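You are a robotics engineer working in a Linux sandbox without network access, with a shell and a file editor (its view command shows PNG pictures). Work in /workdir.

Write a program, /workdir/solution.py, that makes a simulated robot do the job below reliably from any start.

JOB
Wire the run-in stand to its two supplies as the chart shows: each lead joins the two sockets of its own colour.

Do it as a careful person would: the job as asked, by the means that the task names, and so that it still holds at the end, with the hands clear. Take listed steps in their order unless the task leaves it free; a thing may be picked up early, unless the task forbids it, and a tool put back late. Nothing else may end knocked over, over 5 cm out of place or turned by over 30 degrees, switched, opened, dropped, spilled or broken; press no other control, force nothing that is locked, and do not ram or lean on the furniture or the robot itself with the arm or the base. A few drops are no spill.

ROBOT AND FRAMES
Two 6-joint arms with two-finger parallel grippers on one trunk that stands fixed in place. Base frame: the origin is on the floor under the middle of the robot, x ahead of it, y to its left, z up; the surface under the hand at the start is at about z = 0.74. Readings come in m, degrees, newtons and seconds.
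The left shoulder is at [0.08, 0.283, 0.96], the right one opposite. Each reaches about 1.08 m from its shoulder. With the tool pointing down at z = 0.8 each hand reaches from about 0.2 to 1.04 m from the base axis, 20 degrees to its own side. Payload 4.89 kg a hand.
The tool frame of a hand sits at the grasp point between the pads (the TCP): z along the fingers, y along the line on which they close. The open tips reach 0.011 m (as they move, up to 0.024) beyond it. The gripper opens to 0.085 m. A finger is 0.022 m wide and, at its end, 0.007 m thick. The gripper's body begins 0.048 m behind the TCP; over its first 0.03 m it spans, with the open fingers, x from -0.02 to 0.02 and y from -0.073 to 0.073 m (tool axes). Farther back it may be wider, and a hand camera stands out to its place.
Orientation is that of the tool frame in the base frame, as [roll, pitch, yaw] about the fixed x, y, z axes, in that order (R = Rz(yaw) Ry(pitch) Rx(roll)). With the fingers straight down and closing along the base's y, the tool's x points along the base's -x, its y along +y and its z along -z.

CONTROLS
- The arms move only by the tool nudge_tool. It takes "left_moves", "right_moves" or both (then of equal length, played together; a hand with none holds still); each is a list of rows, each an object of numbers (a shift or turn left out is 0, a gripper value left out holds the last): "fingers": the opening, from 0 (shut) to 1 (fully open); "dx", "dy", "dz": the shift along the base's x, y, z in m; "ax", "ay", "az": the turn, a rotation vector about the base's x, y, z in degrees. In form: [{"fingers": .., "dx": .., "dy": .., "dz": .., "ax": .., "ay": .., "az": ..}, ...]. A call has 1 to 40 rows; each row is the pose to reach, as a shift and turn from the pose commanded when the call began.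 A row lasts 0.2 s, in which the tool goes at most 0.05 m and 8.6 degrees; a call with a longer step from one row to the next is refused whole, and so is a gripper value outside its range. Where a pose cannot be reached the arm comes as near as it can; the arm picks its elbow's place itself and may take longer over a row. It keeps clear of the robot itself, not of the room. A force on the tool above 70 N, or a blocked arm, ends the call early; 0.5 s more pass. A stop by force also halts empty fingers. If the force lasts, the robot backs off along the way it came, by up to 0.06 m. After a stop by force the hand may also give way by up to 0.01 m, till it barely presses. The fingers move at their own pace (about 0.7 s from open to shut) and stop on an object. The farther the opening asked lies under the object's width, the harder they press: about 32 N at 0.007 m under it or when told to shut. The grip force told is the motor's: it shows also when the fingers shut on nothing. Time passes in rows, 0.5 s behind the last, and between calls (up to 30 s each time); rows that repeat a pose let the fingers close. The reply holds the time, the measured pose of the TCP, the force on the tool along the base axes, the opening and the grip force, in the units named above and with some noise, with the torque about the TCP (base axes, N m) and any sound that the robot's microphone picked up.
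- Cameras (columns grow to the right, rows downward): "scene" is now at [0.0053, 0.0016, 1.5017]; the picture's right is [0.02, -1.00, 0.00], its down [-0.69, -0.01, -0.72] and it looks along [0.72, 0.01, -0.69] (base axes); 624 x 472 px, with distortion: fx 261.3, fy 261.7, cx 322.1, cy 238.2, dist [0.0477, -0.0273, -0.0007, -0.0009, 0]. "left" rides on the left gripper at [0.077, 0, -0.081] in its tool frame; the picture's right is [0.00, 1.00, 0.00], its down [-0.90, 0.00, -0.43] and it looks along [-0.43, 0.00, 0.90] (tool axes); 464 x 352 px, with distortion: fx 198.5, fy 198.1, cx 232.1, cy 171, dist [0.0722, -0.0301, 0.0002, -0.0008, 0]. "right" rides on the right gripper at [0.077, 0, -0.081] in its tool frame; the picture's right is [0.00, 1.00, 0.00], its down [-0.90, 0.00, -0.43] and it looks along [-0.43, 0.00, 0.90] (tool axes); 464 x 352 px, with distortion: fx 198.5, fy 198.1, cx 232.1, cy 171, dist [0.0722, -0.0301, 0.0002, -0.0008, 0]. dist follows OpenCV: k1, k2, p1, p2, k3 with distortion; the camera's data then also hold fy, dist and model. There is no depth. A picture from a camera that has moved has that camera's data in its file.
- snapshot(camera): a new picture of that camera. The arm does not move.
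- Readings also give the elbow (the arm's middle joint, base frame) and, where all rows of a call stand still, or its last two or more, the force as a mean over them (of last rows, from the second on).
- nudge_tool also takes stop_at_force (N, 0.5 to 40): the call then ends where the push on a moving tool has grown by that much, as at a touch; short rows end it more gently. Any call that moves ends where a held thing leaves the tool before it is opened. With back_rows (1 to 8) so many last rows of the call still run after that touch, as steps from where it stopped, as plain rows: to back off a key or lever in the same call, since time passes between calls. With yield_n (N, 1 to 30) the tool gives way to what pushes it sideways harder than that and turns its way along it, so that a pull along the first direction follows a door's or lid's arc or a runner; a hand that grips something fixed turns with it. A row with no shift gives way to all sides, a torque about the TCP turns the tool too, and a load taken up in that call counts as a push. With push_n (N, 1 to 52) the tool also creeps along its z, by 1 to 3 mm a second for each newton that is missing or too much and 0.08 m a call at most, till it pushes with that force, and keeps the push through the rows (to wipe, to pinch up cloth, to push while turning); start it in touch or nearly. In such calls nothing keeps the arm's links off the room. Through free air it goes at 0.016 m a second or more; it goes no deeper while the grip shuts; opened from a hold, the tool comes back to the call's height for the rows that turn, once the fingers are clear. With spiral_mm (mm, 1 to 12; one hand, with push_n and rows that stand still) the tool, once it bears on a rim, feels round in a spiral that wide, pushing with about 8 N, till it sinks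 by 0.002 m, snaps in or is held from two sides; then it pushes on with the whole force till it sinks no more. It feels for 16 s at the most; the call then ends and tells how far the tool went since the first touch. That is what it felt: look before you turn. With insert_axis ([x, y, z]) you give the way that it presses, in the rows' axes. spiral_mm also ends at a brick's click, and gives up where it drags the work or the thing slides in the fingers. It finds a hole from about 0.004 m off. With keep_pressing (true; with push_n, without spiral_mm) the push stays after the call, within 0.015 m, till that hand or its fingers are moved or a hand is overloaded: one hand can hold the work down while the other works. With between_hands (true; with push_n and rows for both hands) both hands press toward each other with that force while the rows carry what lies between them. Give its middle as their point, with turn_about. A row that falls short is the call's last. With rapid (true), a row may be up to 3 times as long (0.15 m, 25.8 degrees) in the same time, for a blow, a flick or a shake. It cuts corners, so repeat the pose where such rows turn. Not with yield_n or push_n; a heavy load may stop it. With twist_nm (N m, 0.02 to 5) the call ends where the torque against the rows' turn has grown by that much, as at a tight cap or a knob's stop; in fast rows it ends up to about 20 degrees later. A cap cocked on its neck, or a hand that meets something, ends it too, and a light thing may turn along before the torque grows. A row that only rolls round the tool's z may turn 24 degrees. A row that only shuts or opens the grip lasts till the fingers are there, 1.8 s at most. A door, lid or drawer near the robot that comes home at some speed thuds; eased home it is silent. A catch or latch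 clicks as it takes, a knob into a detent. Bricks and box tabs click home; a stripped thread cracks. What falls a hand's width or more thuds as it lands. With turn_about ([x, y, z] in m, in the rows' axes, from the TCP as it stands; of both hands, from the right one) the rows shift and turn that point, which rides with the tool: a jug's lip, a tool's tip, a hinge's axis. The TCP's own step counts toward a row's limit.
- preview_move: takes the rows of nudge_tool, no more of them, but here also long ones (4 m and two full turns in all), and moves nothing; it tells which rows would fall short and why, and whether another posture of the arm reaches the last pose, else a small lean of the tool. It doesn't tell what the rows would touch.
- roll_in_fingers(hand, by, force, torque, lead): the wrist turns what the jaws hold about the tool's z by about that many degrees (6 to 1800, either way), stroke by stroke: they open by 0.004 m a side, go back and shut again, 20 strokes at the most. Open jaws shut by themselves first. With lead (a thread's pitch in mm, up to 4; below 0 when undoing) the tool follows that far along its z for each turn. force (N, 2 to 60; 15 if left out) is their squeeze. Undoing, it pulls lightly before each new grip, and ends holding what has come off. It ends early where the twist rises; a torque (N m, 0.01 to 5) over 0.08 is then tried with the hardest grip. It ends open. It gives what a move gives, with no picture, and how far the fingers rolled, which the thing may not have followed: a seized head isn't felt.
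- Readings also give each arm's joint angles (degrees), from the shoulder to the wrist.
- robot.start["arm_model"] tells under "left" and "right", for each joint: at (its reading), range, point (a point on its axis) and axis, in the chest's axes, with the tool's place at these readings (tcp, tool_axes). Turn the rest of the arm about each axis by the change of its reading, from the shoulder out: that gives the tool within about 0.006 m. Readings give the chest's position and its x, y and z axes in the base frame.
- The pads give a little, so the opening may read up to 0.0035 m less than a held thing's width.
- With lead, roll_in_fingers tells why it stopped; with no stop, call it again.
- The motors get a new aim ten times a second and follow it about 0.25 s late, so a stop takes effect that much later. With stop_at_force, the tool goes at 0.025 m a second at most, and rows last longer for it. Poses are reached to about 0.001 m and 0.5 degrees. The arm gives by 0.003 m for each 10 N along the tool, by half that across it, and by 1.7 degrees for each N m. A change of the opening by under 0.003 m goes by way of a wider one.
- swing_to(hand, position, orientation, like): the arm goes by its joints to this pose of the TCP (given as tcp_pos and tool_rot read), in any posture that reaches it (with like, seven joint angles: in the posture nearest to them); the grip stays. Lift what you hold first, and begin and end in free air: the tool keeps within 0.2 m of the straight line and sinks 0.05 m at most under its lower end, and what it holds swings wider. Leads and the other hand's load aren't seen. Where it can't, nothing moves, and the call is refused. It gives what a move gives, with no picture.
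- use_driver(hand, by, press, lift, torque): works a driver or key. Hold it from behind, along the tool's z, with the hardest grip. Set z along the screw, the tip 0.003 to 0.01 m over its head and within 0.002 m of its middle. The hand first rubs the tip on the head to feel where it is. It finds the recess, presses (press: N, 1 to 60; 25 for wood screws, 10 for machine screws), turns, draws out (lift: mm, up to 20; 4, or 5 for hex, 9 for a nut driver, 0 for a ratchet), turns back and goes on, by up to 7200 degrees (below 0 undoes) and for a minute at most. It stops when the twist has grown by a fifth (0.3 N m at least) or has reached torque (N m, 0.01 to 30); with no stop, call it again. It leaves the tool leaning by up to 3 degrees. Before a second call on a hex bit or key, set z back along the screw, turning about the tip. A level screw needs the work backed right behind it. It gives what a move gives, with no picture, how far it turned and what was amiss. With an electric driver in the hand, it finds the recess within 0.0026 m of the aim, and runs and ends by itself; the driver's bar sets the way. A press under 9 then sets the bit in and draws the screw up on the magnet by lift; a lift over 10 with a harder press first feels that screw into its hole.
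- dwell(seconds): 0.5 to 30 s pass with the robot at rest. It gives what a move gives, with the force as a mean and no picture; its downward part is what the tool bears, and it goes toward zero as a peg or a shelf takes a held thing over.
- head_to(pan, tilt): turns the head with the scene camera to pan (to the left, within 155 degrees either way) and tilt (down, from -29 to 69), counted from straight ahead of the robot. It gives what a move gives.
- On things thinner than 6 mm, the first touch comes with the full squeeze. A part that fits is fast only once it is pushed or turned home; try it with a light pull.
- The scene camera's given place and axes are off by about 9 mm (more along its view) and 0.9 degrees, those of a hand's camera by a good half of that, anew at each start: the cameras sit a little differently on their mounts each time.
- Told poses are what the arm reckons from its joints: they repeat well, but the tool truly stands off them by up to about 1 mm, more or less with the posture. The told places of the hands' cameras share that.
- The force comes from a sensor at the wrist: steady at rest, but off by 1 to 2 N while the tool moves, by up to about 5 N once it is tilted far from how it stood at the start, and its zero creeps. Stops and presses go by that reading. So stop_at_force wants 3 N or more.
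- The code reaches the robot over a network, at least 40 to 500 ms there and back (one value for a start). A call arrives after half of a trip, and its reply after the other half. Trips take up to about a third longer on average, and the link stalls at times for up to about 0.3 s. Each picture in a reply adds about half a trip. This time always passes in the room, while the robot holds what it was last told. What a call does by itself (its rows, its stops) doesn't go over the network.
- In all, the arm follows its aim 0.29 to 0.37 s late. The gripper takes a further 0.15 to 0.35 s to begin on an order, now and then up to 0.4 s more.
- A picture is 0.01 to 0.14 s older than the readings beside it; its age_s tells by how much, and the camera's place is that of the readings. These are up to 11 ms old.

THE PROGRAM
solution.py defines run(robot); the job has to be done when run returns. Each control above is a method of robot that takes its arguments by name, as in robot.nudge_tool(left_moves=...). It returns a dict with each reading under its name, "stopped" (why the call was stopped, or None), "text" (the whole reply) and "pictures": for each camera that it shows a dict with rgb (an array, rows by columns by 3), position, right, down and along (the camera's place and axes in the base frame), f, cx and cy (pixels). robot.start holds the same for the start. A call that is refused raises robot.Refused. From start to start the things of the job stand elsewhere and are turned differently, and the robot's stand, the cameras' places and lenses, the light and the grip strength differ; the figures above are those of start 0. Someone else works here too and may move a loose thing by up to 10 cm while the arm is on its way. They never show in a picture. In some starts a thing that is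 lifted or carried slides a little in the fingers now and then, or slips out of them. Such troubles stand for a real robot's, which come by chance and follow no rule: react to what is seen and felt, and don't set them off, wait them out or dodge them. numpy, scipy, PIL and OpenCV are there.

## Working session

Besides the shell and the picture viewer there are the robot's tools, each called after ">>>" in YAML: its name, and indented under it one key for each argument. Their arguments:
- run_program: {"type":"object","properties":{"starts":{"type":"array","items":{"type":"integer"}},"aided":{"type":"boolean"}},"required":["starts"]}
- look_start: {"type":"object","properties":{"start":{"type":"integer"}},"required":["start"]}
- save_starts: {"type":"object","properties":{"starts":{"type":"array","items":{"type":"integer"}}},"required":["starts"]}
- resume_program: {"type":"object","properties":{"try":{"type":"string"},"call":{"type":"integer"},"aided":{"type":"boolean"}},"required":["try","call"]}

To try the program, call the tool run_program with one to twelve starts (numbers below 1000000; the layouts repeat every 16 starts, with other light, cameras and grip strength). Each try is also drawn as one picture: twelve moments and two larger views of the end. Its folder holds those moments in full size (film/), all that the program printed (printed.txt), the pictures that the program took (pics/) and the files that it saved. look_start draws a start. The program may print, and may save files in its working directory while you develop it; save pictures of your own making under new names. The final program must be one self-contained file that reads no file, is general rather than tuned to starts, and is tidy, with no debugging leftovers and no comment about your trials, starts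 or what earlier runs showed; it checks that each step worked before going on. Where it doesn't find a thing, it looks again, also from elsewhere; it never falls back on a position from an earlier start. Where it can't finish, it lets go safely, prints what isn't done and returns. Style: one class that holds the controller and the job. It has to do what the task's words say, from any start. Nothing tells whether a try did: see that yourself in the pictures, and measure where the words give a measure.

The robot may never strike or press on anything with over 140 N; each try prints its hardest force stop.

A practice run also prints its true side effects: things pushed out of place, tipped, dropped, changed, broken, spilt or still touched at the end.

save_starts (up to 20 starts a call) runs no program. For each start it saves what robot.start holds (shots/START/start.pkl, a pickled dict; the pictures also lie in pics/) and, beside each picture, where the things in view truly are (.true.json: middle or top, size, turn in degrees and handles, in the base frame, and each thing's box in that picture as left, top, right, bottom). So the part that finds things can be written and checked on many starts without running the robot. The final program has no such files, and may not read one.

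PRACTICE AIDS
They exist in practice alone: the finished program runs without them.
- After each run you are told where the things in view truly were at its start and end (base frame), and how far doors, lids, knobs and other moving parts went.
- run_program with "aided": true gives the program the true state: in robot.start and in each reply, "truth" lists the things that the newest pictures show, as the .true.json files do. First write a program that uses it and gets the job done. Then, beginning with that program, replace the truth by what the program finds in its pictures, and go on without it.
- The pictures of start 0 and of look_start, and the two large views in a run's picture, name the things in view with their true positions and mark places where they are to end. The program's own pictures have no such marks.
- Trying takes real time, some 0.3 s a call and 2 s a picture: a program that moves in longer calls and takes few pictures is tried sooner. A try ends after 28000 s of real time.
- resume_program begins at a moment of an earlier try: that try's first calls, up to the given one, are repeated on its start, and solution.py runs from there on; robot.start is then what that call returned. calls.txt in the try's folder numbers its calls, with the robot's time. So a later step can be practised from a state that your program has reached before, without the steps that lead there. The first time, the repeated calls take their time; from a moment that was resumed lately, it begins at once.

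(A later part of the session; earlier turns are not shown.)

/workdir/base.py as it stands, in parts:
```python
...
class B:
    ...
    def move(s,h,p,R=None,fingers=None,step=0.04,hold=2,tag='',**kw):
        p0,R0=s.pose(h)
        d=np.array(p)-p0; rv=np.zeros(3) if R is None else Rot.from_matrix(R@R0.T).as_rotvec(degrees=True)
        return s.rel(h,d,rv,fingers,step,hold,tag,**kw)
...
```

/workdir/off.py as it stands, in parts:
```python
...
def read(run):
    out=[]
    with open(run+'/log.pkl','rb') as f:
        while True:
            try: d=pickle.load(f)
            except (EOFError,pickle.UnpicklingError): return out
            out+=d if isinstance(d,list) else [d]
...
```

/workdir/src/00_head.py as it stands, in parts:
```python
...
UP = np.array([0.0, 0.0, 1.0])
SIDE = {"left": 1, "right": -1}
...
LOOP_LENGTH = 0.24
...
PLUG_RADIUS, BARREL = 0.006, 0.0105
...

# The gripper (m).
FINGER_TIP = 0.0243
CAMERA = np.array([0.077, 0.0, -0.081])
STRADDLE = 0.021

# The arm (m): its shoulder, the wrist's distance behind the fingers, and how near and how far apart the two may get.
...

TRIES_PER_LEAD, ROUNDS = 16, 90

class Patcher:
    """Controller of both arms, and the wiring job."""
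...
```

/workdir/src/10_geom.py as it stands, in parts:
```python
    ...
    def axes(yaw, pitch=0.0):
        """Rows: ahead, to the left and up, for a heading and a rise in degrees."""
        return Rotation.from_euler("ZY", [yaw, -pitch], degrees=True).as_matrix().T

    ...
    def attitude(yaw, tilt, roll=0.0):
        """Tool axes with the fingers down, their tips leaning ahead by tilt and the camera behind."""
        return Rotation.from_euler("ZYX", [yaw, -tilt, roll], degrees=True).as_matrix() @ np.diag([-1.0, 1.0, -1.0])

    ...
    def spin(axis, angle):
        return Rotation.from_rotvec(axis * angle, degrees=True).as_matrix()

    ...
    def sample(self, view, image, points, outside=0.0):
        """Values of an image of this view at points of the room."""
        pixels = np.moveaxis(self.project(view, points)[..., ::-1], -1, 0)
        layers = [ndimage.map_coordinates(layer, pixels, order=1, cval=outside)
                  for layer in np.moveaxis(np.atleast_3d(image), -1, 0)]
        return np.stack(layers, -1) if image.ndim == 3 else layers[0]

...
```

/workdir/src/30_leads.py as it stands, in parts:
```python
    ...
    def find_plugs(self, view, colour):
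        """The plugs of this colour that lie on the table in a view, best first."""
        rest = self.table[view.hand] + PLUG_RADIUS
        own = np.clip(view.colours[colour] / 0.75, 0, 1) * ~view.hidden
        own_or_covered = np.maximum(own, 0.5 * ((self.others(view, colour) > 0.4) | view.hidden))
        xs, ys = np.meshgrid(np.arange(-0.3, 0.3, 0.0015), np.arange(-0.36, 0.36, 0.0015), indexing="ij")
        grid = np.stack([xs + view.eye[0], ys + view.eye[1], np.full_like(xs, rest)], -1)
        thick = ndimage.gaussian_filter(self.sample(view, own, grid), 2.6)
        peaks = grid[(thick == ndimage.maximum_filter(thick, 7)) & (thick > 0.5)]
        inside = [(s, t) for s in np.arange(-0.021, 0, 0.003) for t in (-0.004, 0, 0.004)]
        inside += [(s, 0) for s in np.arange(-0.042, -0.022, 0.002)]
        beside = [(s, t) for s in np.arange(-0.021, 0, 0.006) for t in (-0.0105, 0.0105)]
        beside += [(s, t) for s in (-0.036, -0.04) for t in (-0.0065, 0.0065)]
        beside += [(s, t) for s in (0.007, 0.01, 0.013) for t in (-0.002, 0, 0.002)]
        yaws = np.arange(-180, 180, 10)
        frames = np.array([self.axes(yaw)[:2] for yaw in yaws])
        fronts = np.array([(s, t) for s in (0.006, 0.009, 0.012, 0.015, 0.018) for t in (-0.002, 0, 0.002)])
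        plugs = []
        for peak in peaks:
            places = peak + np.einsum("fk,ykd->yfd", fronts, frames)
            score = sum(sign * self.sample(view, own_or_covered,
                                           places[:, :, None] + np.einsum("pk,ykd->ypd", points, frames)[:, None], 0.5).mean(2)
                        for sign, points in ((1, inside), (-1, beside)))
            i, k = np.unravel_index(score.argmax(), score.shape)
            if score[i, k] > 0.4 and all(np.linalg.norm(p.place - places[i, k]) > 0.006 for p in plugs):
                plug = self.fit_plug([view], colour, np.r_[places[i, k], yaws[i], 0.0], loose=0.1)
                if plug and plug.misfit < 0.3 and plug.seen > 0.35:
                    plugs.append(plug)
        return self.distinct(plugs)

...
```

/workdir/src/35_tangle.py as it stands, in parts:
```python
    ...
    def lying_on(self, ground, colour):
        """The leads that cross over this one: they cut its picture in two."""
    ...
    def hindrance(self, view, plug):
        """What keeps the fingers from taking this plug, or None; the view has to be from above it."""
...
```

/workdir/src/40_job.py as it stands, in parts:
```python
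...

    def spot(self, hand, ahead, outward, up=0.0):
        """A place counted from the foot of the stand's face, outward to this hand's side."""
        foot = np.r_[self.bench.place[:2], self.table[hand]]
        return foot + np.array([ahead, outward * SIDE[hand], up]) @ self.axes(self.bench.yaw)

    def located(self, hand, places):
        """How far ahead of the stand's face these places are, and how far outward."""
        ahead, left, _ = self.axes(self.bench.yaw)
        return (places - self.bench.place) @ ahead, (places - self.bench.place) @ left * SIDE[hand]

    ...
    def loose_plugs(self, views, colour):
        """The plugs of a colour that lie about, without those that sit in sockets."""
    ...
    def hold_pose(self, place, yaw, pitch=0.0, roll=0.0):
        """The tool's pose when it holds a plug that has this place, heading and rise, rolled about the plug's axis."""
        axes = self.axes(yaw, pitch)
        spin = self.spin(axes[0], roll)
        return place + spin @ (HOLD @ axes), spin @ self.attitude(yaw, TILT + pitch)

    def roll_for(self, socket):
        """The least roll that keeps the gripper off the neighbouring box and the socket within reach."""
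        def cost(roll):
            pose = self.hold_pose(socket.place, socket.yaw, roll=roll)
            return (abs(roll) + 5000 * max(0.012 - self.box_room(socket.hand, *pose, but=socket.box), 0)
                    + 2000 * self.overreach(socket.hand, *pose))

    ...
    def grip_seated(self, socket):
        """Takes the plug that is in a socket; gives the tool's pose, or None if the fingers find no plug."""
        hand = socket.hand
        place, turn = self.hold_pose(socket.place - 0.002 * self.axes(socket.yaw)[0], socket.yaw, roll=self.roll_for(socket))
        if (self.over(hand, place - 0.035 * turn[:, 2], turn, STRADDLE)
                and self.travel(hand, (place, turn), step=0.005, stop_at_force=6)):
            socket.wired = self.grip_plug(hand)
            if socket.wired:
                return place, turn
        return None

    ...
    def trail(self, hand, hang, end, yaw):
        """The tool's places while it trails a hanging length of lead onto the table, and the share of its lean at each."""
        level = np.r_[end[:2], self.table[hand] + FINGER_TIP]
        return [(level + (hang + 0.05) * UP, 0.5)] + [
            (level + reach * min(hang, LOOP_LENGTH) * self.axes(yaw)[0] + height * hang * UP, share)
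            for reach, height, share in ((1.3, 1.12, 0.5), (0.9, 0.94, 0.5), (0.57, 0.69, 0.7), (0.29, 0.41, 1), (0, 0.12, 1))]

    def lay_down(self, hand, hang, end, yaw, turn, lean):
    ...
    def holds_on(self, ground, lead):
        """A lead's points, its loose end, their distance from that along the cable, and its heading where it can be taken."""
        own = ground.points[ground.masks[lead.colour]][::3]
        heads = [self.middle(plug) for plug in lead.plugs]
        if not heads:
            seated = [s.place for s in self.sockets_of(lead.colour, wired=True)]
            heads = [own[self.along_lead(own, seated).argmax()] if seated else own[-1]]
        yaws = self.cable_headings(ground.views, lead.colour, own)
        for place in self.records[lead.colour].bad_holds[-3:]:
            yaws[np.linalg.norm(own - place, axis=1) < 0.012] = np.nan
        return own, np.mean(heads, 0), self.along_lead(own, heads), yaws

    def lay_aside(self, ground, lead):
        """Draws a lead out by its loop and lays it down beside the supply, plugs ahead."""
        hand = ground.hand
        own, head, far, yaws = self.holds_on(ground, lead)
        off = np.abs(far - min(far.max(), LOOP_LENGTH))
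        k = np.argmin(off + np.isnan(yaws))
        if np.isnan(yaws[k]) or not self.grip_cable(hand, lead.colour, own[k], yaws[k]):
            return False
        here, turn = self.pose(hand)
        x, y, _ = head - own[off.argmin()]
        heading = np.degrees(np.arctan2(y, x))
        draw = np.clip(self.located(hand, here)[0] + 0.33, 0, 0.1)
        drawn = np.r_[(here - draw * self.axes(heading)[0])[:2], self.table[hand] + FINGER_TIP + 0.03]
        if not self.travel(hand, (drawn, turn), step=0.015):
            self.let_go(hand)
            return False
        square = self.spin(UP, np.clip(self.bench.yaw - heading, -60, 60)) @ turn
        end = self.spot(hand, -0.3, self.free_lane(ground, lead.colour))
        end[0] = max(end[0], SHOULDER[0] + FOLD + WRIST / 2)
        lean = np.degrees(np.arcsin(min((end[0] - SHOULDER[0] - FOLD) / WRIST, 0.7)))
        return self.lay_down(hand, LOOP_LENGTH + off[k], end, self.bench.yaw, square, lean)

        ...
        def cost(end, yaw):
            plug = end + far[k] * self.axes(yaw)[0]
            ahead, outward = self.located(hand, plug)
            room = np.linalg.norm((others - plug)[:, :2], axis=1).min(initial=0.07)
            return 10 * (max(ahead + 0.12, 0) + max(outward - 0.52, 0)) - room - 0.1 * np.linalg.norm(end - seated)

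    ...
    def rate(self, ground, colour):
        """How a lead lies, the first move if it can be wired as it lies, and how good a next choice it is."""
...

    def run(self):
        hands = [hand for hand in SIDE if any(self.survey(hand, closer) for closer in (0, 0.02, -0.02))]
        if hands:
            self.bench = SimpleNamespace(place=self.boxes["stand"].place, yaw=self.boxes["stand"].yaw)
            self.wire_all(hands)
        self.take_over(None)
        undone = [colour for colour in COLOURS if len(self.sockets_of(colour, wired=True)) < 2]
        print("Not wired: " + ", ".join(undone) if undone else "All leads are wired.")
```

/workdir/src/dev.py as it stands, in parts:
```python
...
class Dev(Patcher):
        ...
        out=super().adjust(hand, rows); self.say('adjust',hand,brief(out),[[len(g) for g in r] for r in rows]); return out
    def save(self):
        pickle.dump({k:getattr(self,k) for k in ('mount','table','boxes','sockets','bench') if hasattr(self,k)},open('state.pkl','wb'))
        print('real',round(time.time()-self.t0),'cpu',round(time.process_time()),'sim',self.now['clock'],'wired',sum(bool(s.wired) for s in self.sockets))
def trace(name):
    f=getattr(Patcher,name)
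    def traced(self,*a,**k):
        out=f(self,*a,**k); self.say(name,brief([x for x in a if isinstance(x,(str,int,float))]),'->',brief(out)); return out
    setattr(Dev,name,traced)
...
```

```bash
cd /workdir && grep -m3 ' lay_down ' runs/013_start1014/trace.txt; grep -m3 -E 'lay_down|grip_cable' runs/011*/trace.txt | head; python3 tmp/ls.py 012 013 | cut -c1-130
```

```text
  #93 lay_down r 148.1 [0.5642, -0.2252, 1.0547] [179.8, -0.2, 89.9] F [ 0.2  0.5 -1.3] gap 0.0027
  #94 lay_down r 153.1 [0.7311, -0.4301, 1.0425] [157.4, 0.2, 90.9] F [ 1.7  0.3 -1. ] gap 0.0027
  #95 lay_down r 158.1 [0.665, -0.4312, 0.9027] [143.4, 0.4, 91.3] F [ 2.3  0.2 -0.7] gap 0.0027
runs/011_start10/trace.txt:  #80 pic 33 grip_cable
runs/011_start10/trace.txt:  #81 grip_cable r 159.3 [0.5536, 0.0622, 0.7715] [179.9, -0.2, -150.2] F [ 0.3  0.4 -0.5] gap 0.0159
runs/011_start10/trace.txt:  #82 grip_cable r 161.4 [0.5536, 0.0627, 0.7643] [179.9, -0.2, -150.2] F [-0.1 -0.7  0.7] gap 0.0159 stopped in row 6 (right hand): the force on the tool changed by as much as was asked; the commanded pose now l
runs/011_start2/trace.txt:  #79 pic 32 grip_cable
runs/011_start2/trace.txt:  #80 grip_cable r 160.8 [0.4356, -0.261, 0.7713] [179.9, 0.1, 99.9] F [ 0.1  0.1 -0.2] gap 0.016
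runs/011_start2/trace.txt:  #81 grip_cable r 162.9 [0.4359, -0.2611, 0.7641] [179.9, 0.1, 99.9] F [-0.4  0.   0.5] gap 0.016 stopped in row 6 (right hand): the force on the tool changed by as much as was asked; the commanded pose now l
runs/011_start3/trace.txt:  #78 pic 32 grip_cable
runs/011_start3/trace.txt:  #79 grip_cable r 140.4 [0.5673, -0.155, 0.7717] [179.9, 0.0, -99.9] F [0.1 0.3 0.2] gap 0.0161
runs/011_start3/trace.txt:  #80 grip_cable r 142.4 [0.5678, -0.1549, 0.7644] [179.9, 0.0, -99.9] F [-0.1  0.5  0.9] gap 0.0161 stopped in row 6 (right hand): the force on the tool changed by as much as was asked; the commanded pose now l
runs/011_start7/trace.txt:  #79 pic 32 grip_cable
3 start18 521 yellow -10.0 -1 [] 0 []
3 start1014 488 yellow 0.0 0.128 [70, 3] 2 []
8 start18 496 yellow 10.0 -1 [] 0 []
33 start1014 368 yellow -40.0 0.022 [5, 2] 1 ['beside a plug']
34 start30 317 red 50.0 0.06 [-9, -4] 2 []
34 start30 363 red 50.0 0.071 [-7, 2] 2 []
37 start41 318 green -20.0 0.036 [5, 23] 1 ['beside a plug']
51 start18 471 yellow 30.0 -1 [] 0 []
54 start23 152 purple -40.0 0.048 [-5, -58] 2 []
56 start21 299 yellow 40.0 0.038 [59, 7] 1 ['beside a plug']
58 start41 382 yellow -30.0 0.047 [-3, -6] 2 []
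58 start41 111 orange -70.0 0.083 [16, 10] 2 []
59 start18 421 yellow -30.0 -1 [172] 0 ['points away']
60 start29 395 purple -80.0 0.041 [-18, -3] 2 []
61 start18 546 yellow 40.0 -1 [-5] 1 []
63 start1000 304 green 50.0 0.049 [13, -12] 2 []
63 start1014 556 purple -60.0 0.049 [5, -69] 2 []
64 start1000 366 yellow 70.0 0.046 [33, 0] 2 []
67 start18 355 yellow 80.0 0.075 [-23, 2] 2 []
67 start1008 96 white 70.0 0.05 [13, 67] 1 ['beside a plug']
68 start18 446 yellow 40.0 -1 [-164] 0 ['points away']
68 start1003 92 purple -50.0 0.049 [-19, -3] 2 []
69 start23 245 purple 40.0 -1 [] 0 []
70 start30 379 yellow -60.0 0.064 [-3, -3] 2 []
70 start26 318 white -90.0 0.053 [2, 5] 2 []
70 start1004 307 yellow 60.0 0.06 [-33, 6] 2 []
70 start18 396 yellow 80.0 -1 [-179] 0 ['points away']
71 start29 116 white -70.0 0.074 [-1, -2] 2 []
72 start26 91 purple 40.0 0.08 [-31, 15] 2 []
74 start1014 209 blue 80.0 0.029 [39, 46] 0 ['beside a plug', 'beside a plug']
74 start1014 306 red 60.0 0.073 [-16, -9] 2 []
74 start29 52 orange 30.0 0.053 [-4, -9] 2 []
77 start1008 368 yellow 70.0 0.081 [4, -27] 2 []
77 start30 427 yellow -70.0 0.061 [-11, 12] 2 []
78 start1000 89 orange -60.0 0.066 [-3, 10] 2 []
79 start29 319 yellow -70.0 0.056 [1, 13] 2 []
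80 start1003 258 yellow 70.0 0.05 [-8, -6] 2 []
80 start18 152 purple -80.0 0.075 [0, 2] 2 []
81 start18 90 white -70.0 0.113 [-12, -11] 2 []
81 start1004 127 purple -50.0 0.045 [-3, -14] 2 []
83 start30 89 white -60.0 0.076 [19, -3] 2 []
83 start1011 325 blue 80.0 0.072 [-9, 6] 2 []
83 start21 363 blue -80.0 0.054 [1, -1] 2 []
83 start1009 324 yellow -70.0 0.054 [-6, 36] 2 []
84 start23 660 red 80.0 0.056 [1, -12] 2 []
84 start23 268 purple -80.0 0.071 [19, 14] 2 []
84 start23 410 red 80.0 0.098 [9, 5] 2 []
85 start26 243 red 70.0 0.037 [21, 19] 2 []
85 start1003 154 white 80.0 0.06 [-3, -6] 2 []
85 start1009 386 blue -80.0 0.079 [15, -20] 2 []
85 start29 462 blue 70.0 0.074 [-12, -3] 2 []
86 start29 191 green -80.0 0.07 [4, 7] 2 []
86 start1009 262 red 70.0 0.076 [-1, -13] 2 []
86 start1007 151 purple 80.0 0.088 [-5, -6] 2 []
86 start30 151 purple -60.0 0.073 [-25, -13] 2 []
86 start1012 379 blue -80.0 0.074 [15, 9] 2 []
87 start18 293 green -80.0 0.06 [7, -3] 2 []
87 start30 154 purple -60.0 0.048 [-15, 13] 2 []
87 start1014 232 blue -80.0 0.045 [14, 11] 2 []
87 start1011 89 orange 70.0 0.08 [19, 20] 2 []
87 start18 332 green -80.0 0.098 [-28, -28] 2 []
88 start18 189 purple -90.0 0.133 [-9, -7] 2 []
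88 start21 91 purple -90.0 0.071 [-6, 5] 2 []
88 start1011 263 yellow -60.0 0.077 [11, -6] 2 []
88 start1007 89 white -90.0 0.051 [-6, 8] 2 []
88 start19 316 yellow -60.0 0.069 [2, 13] 2 []
88 start23 90 white 80.0 0.06 [-11, 16] 2 []
88 start29 294 yellow -60.0 0.019 [7, 6] 0 ['beside a plug', 'beside a plug']
89 start1000 151 purple 80.0 0.043 [-4, 4] 2 []
89 start23 380 white 80.0 0.095 [-1, -13] 2 []
89 start1008 161 purple -70.0 0.066 [-18, 7] 2 []
89 start1009 158 white 80.0 0.055 [-2, 2] 2 []
89 start1012 151 purple 80.0 0.054 [1, -6] 2 []
90 start1014 96 white -90.0 0.093 [-7, 20] 2 []
90 start30 299 blue -90.0 0.097 [-4, 0] 2 []
90 start18 91 white -80.0 0.054 [1, 174] 1 ['points away']
90 start30 90 white -70.0 0.057 [-8, -5] 2 []
91 start30 255 blue -90.0 0.059 [13, 0] 2 []
91 start1011 390 purple 70.0 0.092 [-9, 28] 2 []
92 start1012 255 red -80.0 0.037 [10, -1] 2 []
92 start1003 361 red -90.0 0.071 [0, 0] 2 []
93 start19 380 blue -90.0 0.062 [-6, 3] 2 []
93 start19 447 purple 70.0 0.027 [-5, 9] 1 ['beside a plug']
93 start1012 317 yellow -90.0 0.045 [1, 9] 2 []
94 start1012 89 white 80.0 0.05 [2, 8] 2 []
94 start1007 380 yellow 70.0 0.079 [15, -13] 2 []
94 start23 472 yellow 70.0 0.047 [12, -22] 2 []
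95 start19 92 orange 80.0 0.072 [-2, -12] 2 []
95 start1011 201 red -80.0 0.087 [6, 27] 2 []
96 start19 252 red -80.0 0.061 [3, 3] 2 []
96 start21 155 white 70.0 0.05 [-5, 2] 2 []
96 start23 755 yellow 70.0 0.059 [11, 6] 2 []
97 start1009 96 purple -80.0 0.082 [-7, -1] 2 []
97 start41 175 white -90.0 0.081 [-2, 6] 2 []
97 start1007 256 blue 60.0 0.056 [8, -39] 2 []
100 start1007 318 red 70.0 0.078 [-38, -7] 2 []
100 start1008 306 red -80.0 0.054 [14, 0] 2 []
```

```bash
cd /workdir && rm -rf src_v3 && cp -r src src_v3 && python3 - <<'EOF'
import re
p='src/40_job.py'; s=open(p).read()
s=s.replace("""        square = self.spin(UP, np.clip(self.bench.yaw - heading, -60, 60)) @ turn
""","""        square = self.attitude(self.bench.yaw + np.copysign(90, yaws[k] - np.clip(heading, -60, 60)), 0)
""")
s=s.replace("""        for place in self.records[lead.colour].bad_holds[-3:]:
            yaws[np.linalg.norm(own - place, axis=1) < 0.012] = np.nan
""","""        for count, place in enumerate(self.records[lead.colour].bad_holds[-3:], 1):
            yaws[np.linalg.norm(own - place, axis=1) < 0.015 * count] = np.nan
""")
s=s.replace("""    def spot(self, hand, ahead, outward, up=0.0):
        \"\"\"A place counted from the foot of the stand's face, outward to this hand's side.\"\"\"
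        foot = np.r_[self.bench.place[:2], self.table[hand]]
        return foot + np.array([ahead, outward * SIDE[hand], up]) @ self.axes(self.bench.yaw)
""","""    def spot(self, hand, ahead, outward):
        \"\"\"A place on the table, counted from the foot of the stand's face and outward to this hand's side.\"\"\"
        foot = np.r_[self.bench.place[:2], self.table[hand]]
        return foot + np.array([ahead, outward * SIDE[hand]]) @ self.axes(self.bench.yaw)[:2]
""")
open(p,'w').write(s)
p='src/00_head.py'; s=open(p).read()
s=s.replace("TRIES_PER_LEAD, ROUNDS = 16, 90","TRIES_PER_LEAD, ROUNDS = 22, 110")
open(p,'w').write(s)
EOF
cat src/[0-9]*.py > tmp/all.py; for n in $(grep -oE '^[A-Z_]+(, [A-Z_]+)*' src/00_head.py | tr -d ',' | tr ' ' '\n'); do c=$(grep -cw $n tmp/all.py); [ $c -lt 2 ] && echo unused $n; done; for n in $(grep -oE 'def \w+' tmp/all.py | cut -c5-); do c=$(grep -cw $n tmp/all.py); [ $c -lt 2 ] && echo unused $n; done; awk 'length>125' tmp/all.py | wc -l; awk 'length>120' tmp/all.py | wc -l; python3 -m pyflakes tmp/all.py 2>&1 | head; cat mock.py; cat ends.py
```

```text
unused PIN
unused __init__
5
16
python3.13: No module named pyflakes
# mock.py RUN [maxcalls]: runs solution.py against stored pictures, to catch coding errors
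import sys,os,numpy as np,random
from scipy.spatial.transform import Rotation as R
from off import read
L=read('runs/'+sys.argv[1]);N=int(sys.argv[2]) if len(sys.argv)>2 else 400
random.seed(int(sys.argv[3]) if len(sys.argv)>3 else 0)
class Done(BaseException): pass
class Robot:
    class Refused(Exception): pass
    def __init__(s):
        s.p={'left':np.array([.68,.37,1.0]),'right':np.array([.63,-.28,1.1])};s.r={h:R.from_euler('xyz',[180,0,180],degrees=True) for h in s.p};s.g={h:.085 for h in s.p};s.n=0;s.start=s.reply('')
    def reply(s,t,stop=None):
        d=dict(text=t,stopped=stop,clock=s.n)
        for h in s.p: d.update({h+'_tcp_pos':s.p[h].round(4).tolist(),h+'_tool_rot':s.r[h].as_euler('xyz',degrees=True).round(1).tolist(),h+'_finger_gap':s.g[h],h+'_contact_force':[0,0,0]})
        s.n+=1
        if s.n>N: raise Done
        return d
    def nudge_tool(s,**k):
        h='left' if 'left_moves' in k else 'right';rows=k[h+'_moves'];assert 1<=len(rows)<=40
        a=np.array([[r[x] for x in('dx','dy','dz','ax','ay','az')] for r in rows]);assert np.isfinite(a).all()
        b=np.vstack([np.zeros(6),a]);assert np.linalg.norm(np.diff(b[:,:3],axis=0),axis=1).max()<=0.05
        q=R.from_rotvec(b[:,3:],degrees=True);assert np.degrees((q[1:]*q[:-1].inv()).magnitude()).max()<=8.6
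        s.p[h]=s.p[h]+a[-1,:3];s.r[h]=q[-1]*s.r[h]
        if 'fingers' in rows[-1]:
            g=rows[-1]['fingers']*.085
            s.g[h]=g if g>0 else (0.012 if s.g[h]>0.02 else 0.0027)
        return s.reply('heard: snap' if k.get('stop_at_force')==22 and random.random()<0.5 else '')
    def snapshot(s,camera):
        h=camera
        cost=lambda d:np.linalg.norm(d['tool'][0]-s.p[h])+0.2*(R.from_matrix(d['tool'][1])*s.r[h].inv()).magnitude()+1e-6*d['call']
        d=min((d for d in L if d['cam']==h),key=cost);e,F=d['told']
        return dict(s.reply(''),pictures={h:dict(rgb=d['rgb'],position=e,right=F[:,0],down=F[:,1],along=F[:,2],f=d['focus'][0],fy=d['focus'][1],cx=d['centre'][0],cy=d['centre'][1],dist=d['dist'])})
src=open('solution.py').read();os.makedirs('tmp/mock',exist_ok=True);os.chdir('tmp/mock')
if os.path.exists('log.pkl'): os.remove('log.pkl')
G={'__name__':'sol'};exec(compile(src,'/workdir/solution.py','exec'),G)
try: G['run'](Robot())
except Done: print('mock ended')
# ends.py RUNPREFIX : the last face view of each hand in every try
import sys,os
from off import *
from mont import mont
ims=[]
for run in sorted(r for r in os.listdir('runs') if r.startswith(sys.argv[1])):
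    L=read('runs/'+run)
    for h in ('left','right'):
        p=[p for p in L if p['cam']==h][-1]
        im=p['rgb'][::-1,::-1,::-1][170:330,2:462].copy();cv2.putText(im,f"{run[9:]} {p['call']}",(4,14),0,0.5,(0,255,255),1);ims.append(im)
mont(ims,'tmp/a.png',4,1.0)
```

```bash
cd /workdir && sed -i '/^PIN = /d' src/00_head.py && grep -n BARREL src/[0-9]*.py; for f in src/[0-9]*.py; do awk -v f=$f 'length>120{print f":"NR": "$0}' $f; done
```

```text
src/00_head.py:34:PLUG_RADIUS, BARREL = 0.006, 0.0105
src/20_sockets.py:12:         dent = np.max([ndimage.gaussian_filter(value, 2 * s) - ndimage.gaussian_filter(value, s) for s in (0.8, 1.5, 3)], 0)
src/20_sockets.py:119:             spot = middle + aside * self.axes(heading)[1] - turn @ np.array([-0.43, 0, 0.9]) * (reach - closer) + 0.03 * UP
src/20_sockets.py:172:         for span, step, turn, slack in ((reach, 0.004, 8, 0.004), (0.005, 0.001, 3, 0.002), (0.0012, 0.0003, 0.7, 0.0012)):
src/30_leads.py:9:                  [(0.0075, inner + 0.006, inner + 0.011, tip - 0.004), (0.0085, inner + 0.006, inner + 0.015, tip - 0.012),
src/30_leads.py:174:                                            places[:, :, None] + np.einsum("pk,ykd->ypd", points, frames)[:, None], 0.5).mean(2)
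src/35_tangle.py:115:         """The cable's heading at those of these places where the fingers can take it and nothing else; elsewhere NaN."""
src/40_job.py:144:         plug = min(self.loose_plugs([top], plug.colour), key=lambda p: np.linalg.norm(p.place - plug.place), default=None)
src/40_job.py:247:         place, turn = self.hold_pose(socket.place - 0.002 * self.axes(socket.yaw)[0], socket.yaw, roll=self.roll_for(socket))
src/40_job.py:297:         """The tool's places while it trails a hanging length of lead onto the table, and the share of its lean at each."""
src/40_job.py:301:             for reach, height, share in ((1.3, 1.12, 0.5), (0.9, 0.94, 0.5), (0.57, 0.69, 0.7), (0.29, 0.41, 1), (0, 0.12, 1))]
src/40_job.py:306:         way = [(place, self.spin(self.axes(yaw)[1], -share * lean) @ turn) for place, share in self.trail(hand, hang, end, yaw)]
src/40_job.py:327:         """A lead's points, its loose end, their distance from that along the cable, and its heading where it can be taken."""
src/40_job.py:381:         choices = [(self.spot(hand, ahead, self.located(hand, seated)[1] + outward), self.bench.yaw + swing * SIDE[hand])
src/40_job.py:382:                    for ahead in np.arange(-0.3, -0.14, 0.025) for outward in np.arange(0, 0.26, 0.025) for swing in (30, 60, 90)]
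src/40_job.py:414:         return min(((cost(plug, socket), plug, socket) for plug in free for socket in sockets), key=lambda move: move[0])
src/40_job.py:429:         return SimpleNamespace(colour=colour, plugs=plugs, free=len(free), above=above, loose=loose, move=move, cost=cost)
```

```bash
cd /workdir && python3 - <<'EOF'
def sub(p,*pairs):
    s=open(p).read()
    for a,b in pairs:
        assert s.count(a)==1,(p,a)
        s=s.replace(a,b)
    open(p,'w').write(s)
sub('src/00_head.py',("PLUG_RADIUS, BARREL = 0.006, 0.0105","PLUG_RADIUS = 0.006"))
sub('src/20_sockets.py',
("""        dent = np.max([ndimage.gaussian_filter(value, 2 * s) - ndimage.gaussian_filter(value, s) for s in (0.8, 1.5, 3)], 0)
""","""        dent = np.max([ndimage.gaussian_filter(value, 2 * size) - ndimage.gaussian_filter(value, size)
                       for size in (0.8, 1.5, 3)], 0)
"""),
("""            spot = middle + aside * self.axes(heading)[1] - turn @ np.array([-0.43, 0, 0.9]) * (reach - closer) + 0.03 * UP
""","""            spot = middle + aside * self.axes(heading)[1] - turn @ GAZE * (reach - closer) + 0.03 * UP
"""),
("""        for span, step, turn, slack in ((reach, 0.004, 8, 0.004), (0.005, 0.001, 3, 0.002), (0.0012, 0.0003, 0.7, 0.0012)):
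""","""        for span, step, turn, slack in ((reach, 0.004, 8, 0.004), (0.005, 0.001, 3, 0.002),
                                        (0.0012, 0.0003, 0.7, 0.0012)):
"""))
sub('src/00_head.py',("""# The gripper (m).
FINGER_TIP = 0.0243
CAMERA = np.array([0.077, 0.0, -0.081])
STRADDLE = 0.021
""","""# The gripper (m): how far its shut tips reach, its camera's place and direction, and its opening round a plug.
FINGER_TIP = 0.0243
CAMERA, GAZE = np.array([0.077, 0.0, -0.081]), np.array([-0.43, 0.0, 0.9])
STRADDLE = 0.021
"""),
("""TRIES_PER_LEAD, ROUNDS""","""# When to give up.
TRIES_PER_LEAD, ROUNDS"""))
sub('src/30_leads.py',
("""                 [(0.0075, inner + 0.006, inner + 0.011, tip - 0.004), (0.0085, inner + 0.006, inner + 0.015, tip - 0.012),
""","""                 [(0.0075, inner + 0.006, inner + 0.011, tip - 0.004),
                  (0.0085, inner + 0.006, inner + 0.015, tip - 0.012),
"""),
("""        fronts = np.array([(s, t) for s in (0.006, 0.009, 0.012, 0.015, 0.018) for t in (-0.002, 0, 0.002)])
""","""        inside, beside = (np.einsum("pk,ykd->ypd", points, frames)[:, None] for points in (inside, beside))
        fronts = np.array([(s, t) for s in (0.006, 0.009, 0.012, 0.015, 0.018) for t in (-0.002, 0, 0.002)])
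"""),
("""            score = sum(sign * self.sample(view, own_or_covered,
                                           places[:, :, None] + np.einsum("pk,ykd->ypd", points, frames)[:, None], 0.5).mean(2)
""","""            score = sum(sign * self.sample(view, own_or_covered, places[:, :, None] + points, 0.5).mean(2)
"""))
sub('src/35_tangle.py',
('''"""The cable's heading at those of these places where the fingers can take it and nothing else; elsewhere NaN."""''',
 '''"""The cable's heading at these places where the fingers can take it and nothing else; elsewhere NaN."""'''))
sub('src/40_job.py',
("""        plug = min(self.loose_plugs([top], plug.colour), key=lambda p: np.linalg.norm(p.place - plug.place), default=None)
""","""        seen = self.loose_plugs([top], plug.colour)
        plug = min(seen, key=lambda other: np.linalg.norm(other.place - plug.place), default=None)
"""),
("""        hand = socket.hand
        place, turn = self.hold_pose(socket.place - 0.002 * self.axes(socket.yaw)[0], socket.yaw, roll=self.roll_for(socket))
""","""        hand, roll = socket.hand, self.roll_for(socket)
        place, turn = self.hold_pose(socket.place - 0.002 * self.axes(socket.yaw)[0], socket.yaw, roll=roll)
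"""),
('''"""The tool's places while it trails a hanging length of lead onto the table, and the share of its lean at each."""''',
 '''"""The tool's places while it trails a hanging length of lead onto the table, with its share of a lean."""'''),
("""        return [(level + (hang + 0.05) * UP, 0.5)] + [
            (level + reach * min(hang, LOOP_LENGTH) * self.axes(yaw)[0] + height * hang * UP, share)
            for reach, height, share in ((1.3, 1.12, 0.5), (0.9, 0.94, 0.5), (0.57, 0.69, 0.7), (0.29, 0.41, 1), (0, 0.12, 1))]
""","""        curve = ((1.3, 1.12, 0.5), (0.9, 0.94, 0.5), (0.57, 0.69, 0.7), (0.29, 0.41, 1), (0, 0.12, 1))
        return [(level + (hang + 0.05) * UP, 0.5)] + [
            (level + reach * min(hang, LOOP_LENGTH) * self.axes(yaw)[0] + height * hang * UP, share)
            for reach, height, share in curve]
"""),
("""        way = [(place, self.spin(self.axes(yaw)[1], -share * lean) @ turn) for place, share in self.trail(hand, hang, end, yaw)]
""","""        way = [(place, self.spin(self.axes(yaw)[1], -share * lean) @ turn)
               for place, share in self.trail(hand, hang, end, yaw)]
"""),
('''"""A lead's points, its loose end, their distance from that along the cable, and its heading where it can be taken."""''',
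 '''"""A lead's points, its loose end, their distance from it along the cable, and the headings of good holds."""'''),
("""        choices = [(self.spot(hand, ahead, self.located(hand, seated)[1] + outward), self.bench.yaw + swing * SIDE[hand])
                   for ahead in np.arange(-0.3, -0.14, 0.025) for outward in np.arange(0, 0.26, 0.025) for swing in (30, 60, 90)]
""","""        choices = [(self.spot(hand, ahead, outward), self.bench.yaw + swing * SIDE[hand])
                   for ahead in np.arange(-0.3, -0.14, 0.025)
                   for outward in self.located(hand, seated)[1] + np.arange(0, 0.26, 0.025) for swing in (30, 60, 90)]
"""),
("""        return min(((cost(plug, socket), plug, socket) for plug in free for socket in sockets), key=lambda move: move[0])
""","""        moves = [(cost(plug, socket), plug, socket) for plug in free for socket in sockets]
        return min(moves, key=lambda move: move[0])
"""),
("plugs=plugs, free=len(free), above=above, loose=loose, move=move, cost=cost)","plugs=plugs, loose=loose, move=move, cost=cost)"),
("""    def run(self):
""",'''    def run(self):
        """Finds the sockets, wires the leads, puts the hands aside and reports."""
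'''))
EOF
grep -n "\.above\|\.free\b" src/[0-9]*.py
for f in src/[0-9]*.py; do awk -v f=$f 'length>120{print f":"NR": "$0}' $f; done
# the dev trace keeps free/above by itself
python3 - <<'EOF'
p='/workdir/src/dev.py'; s=open(p).read()
s=s.replace("""    def save(self):""","""    def lying_on(self,g,c):
        self._above=super().lying_on(g,c); return self._above
    def _rate(self,g,c):
        self._above=set(); o=Patcher.rate(self,g,c)
        return SimpleNamespace(colour=c,plugs=o.plugs,free=sum(not Patcher.hindrance(self,p.view,p) for p in o.plugs),above=self._above,loose=o.loose,move=o.move,cost=o.cost)
    def save(self):""")
s=s.replace("f=getattr(Patcher,name)\n","f=getattr(Dev,'_'+name,None) or getattr(Patcher,name)\n")
open(p,'w').write(s)
EOF
./mk.sh && time python3 mock.py 013_start1014 300 2>&1 | tail -5; grep -c . tmp/mock/trace.txt; grep -m2 '^rate' tmp/mock/trace.txt | cut -c1-300
```

```text
real 67 cpu 66 sim 299 wired 2
mock ended
468
rate [orange] -> <colour=orange plugs=[<colour=orange place=[ 0.704  -0.3071  0.7454] yaw=28.84 pitch=0.003102 misfit=0.02901 seen=0.9918> <colour=orange place=[ 0.7279 -0.3488  0.7454] yaw=28.6 pitch=0.003152 misfit=0.03222 seen=1>] free=2 above=set() loose=set() move=[0.1392 <colour=orange place=[
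rate [purple] -> <colour=purple plugs=[<colour=purple place=[ 0.7361 -0.1467  0.7454] yaw=-7.778 pitch=0.01391 misfit=0.01736 seen=1> <colour=purple place=[ 0.7441 -0.0978  0.7454] yaw=-6.658 pitch=0.0007286 misfit=0.01966 seen=1>] free=2 above={'blue'} loose={'blue'} move=None cost=204>
real	1m8.162s
user	1m3.890s
sys	0m1.733s
```

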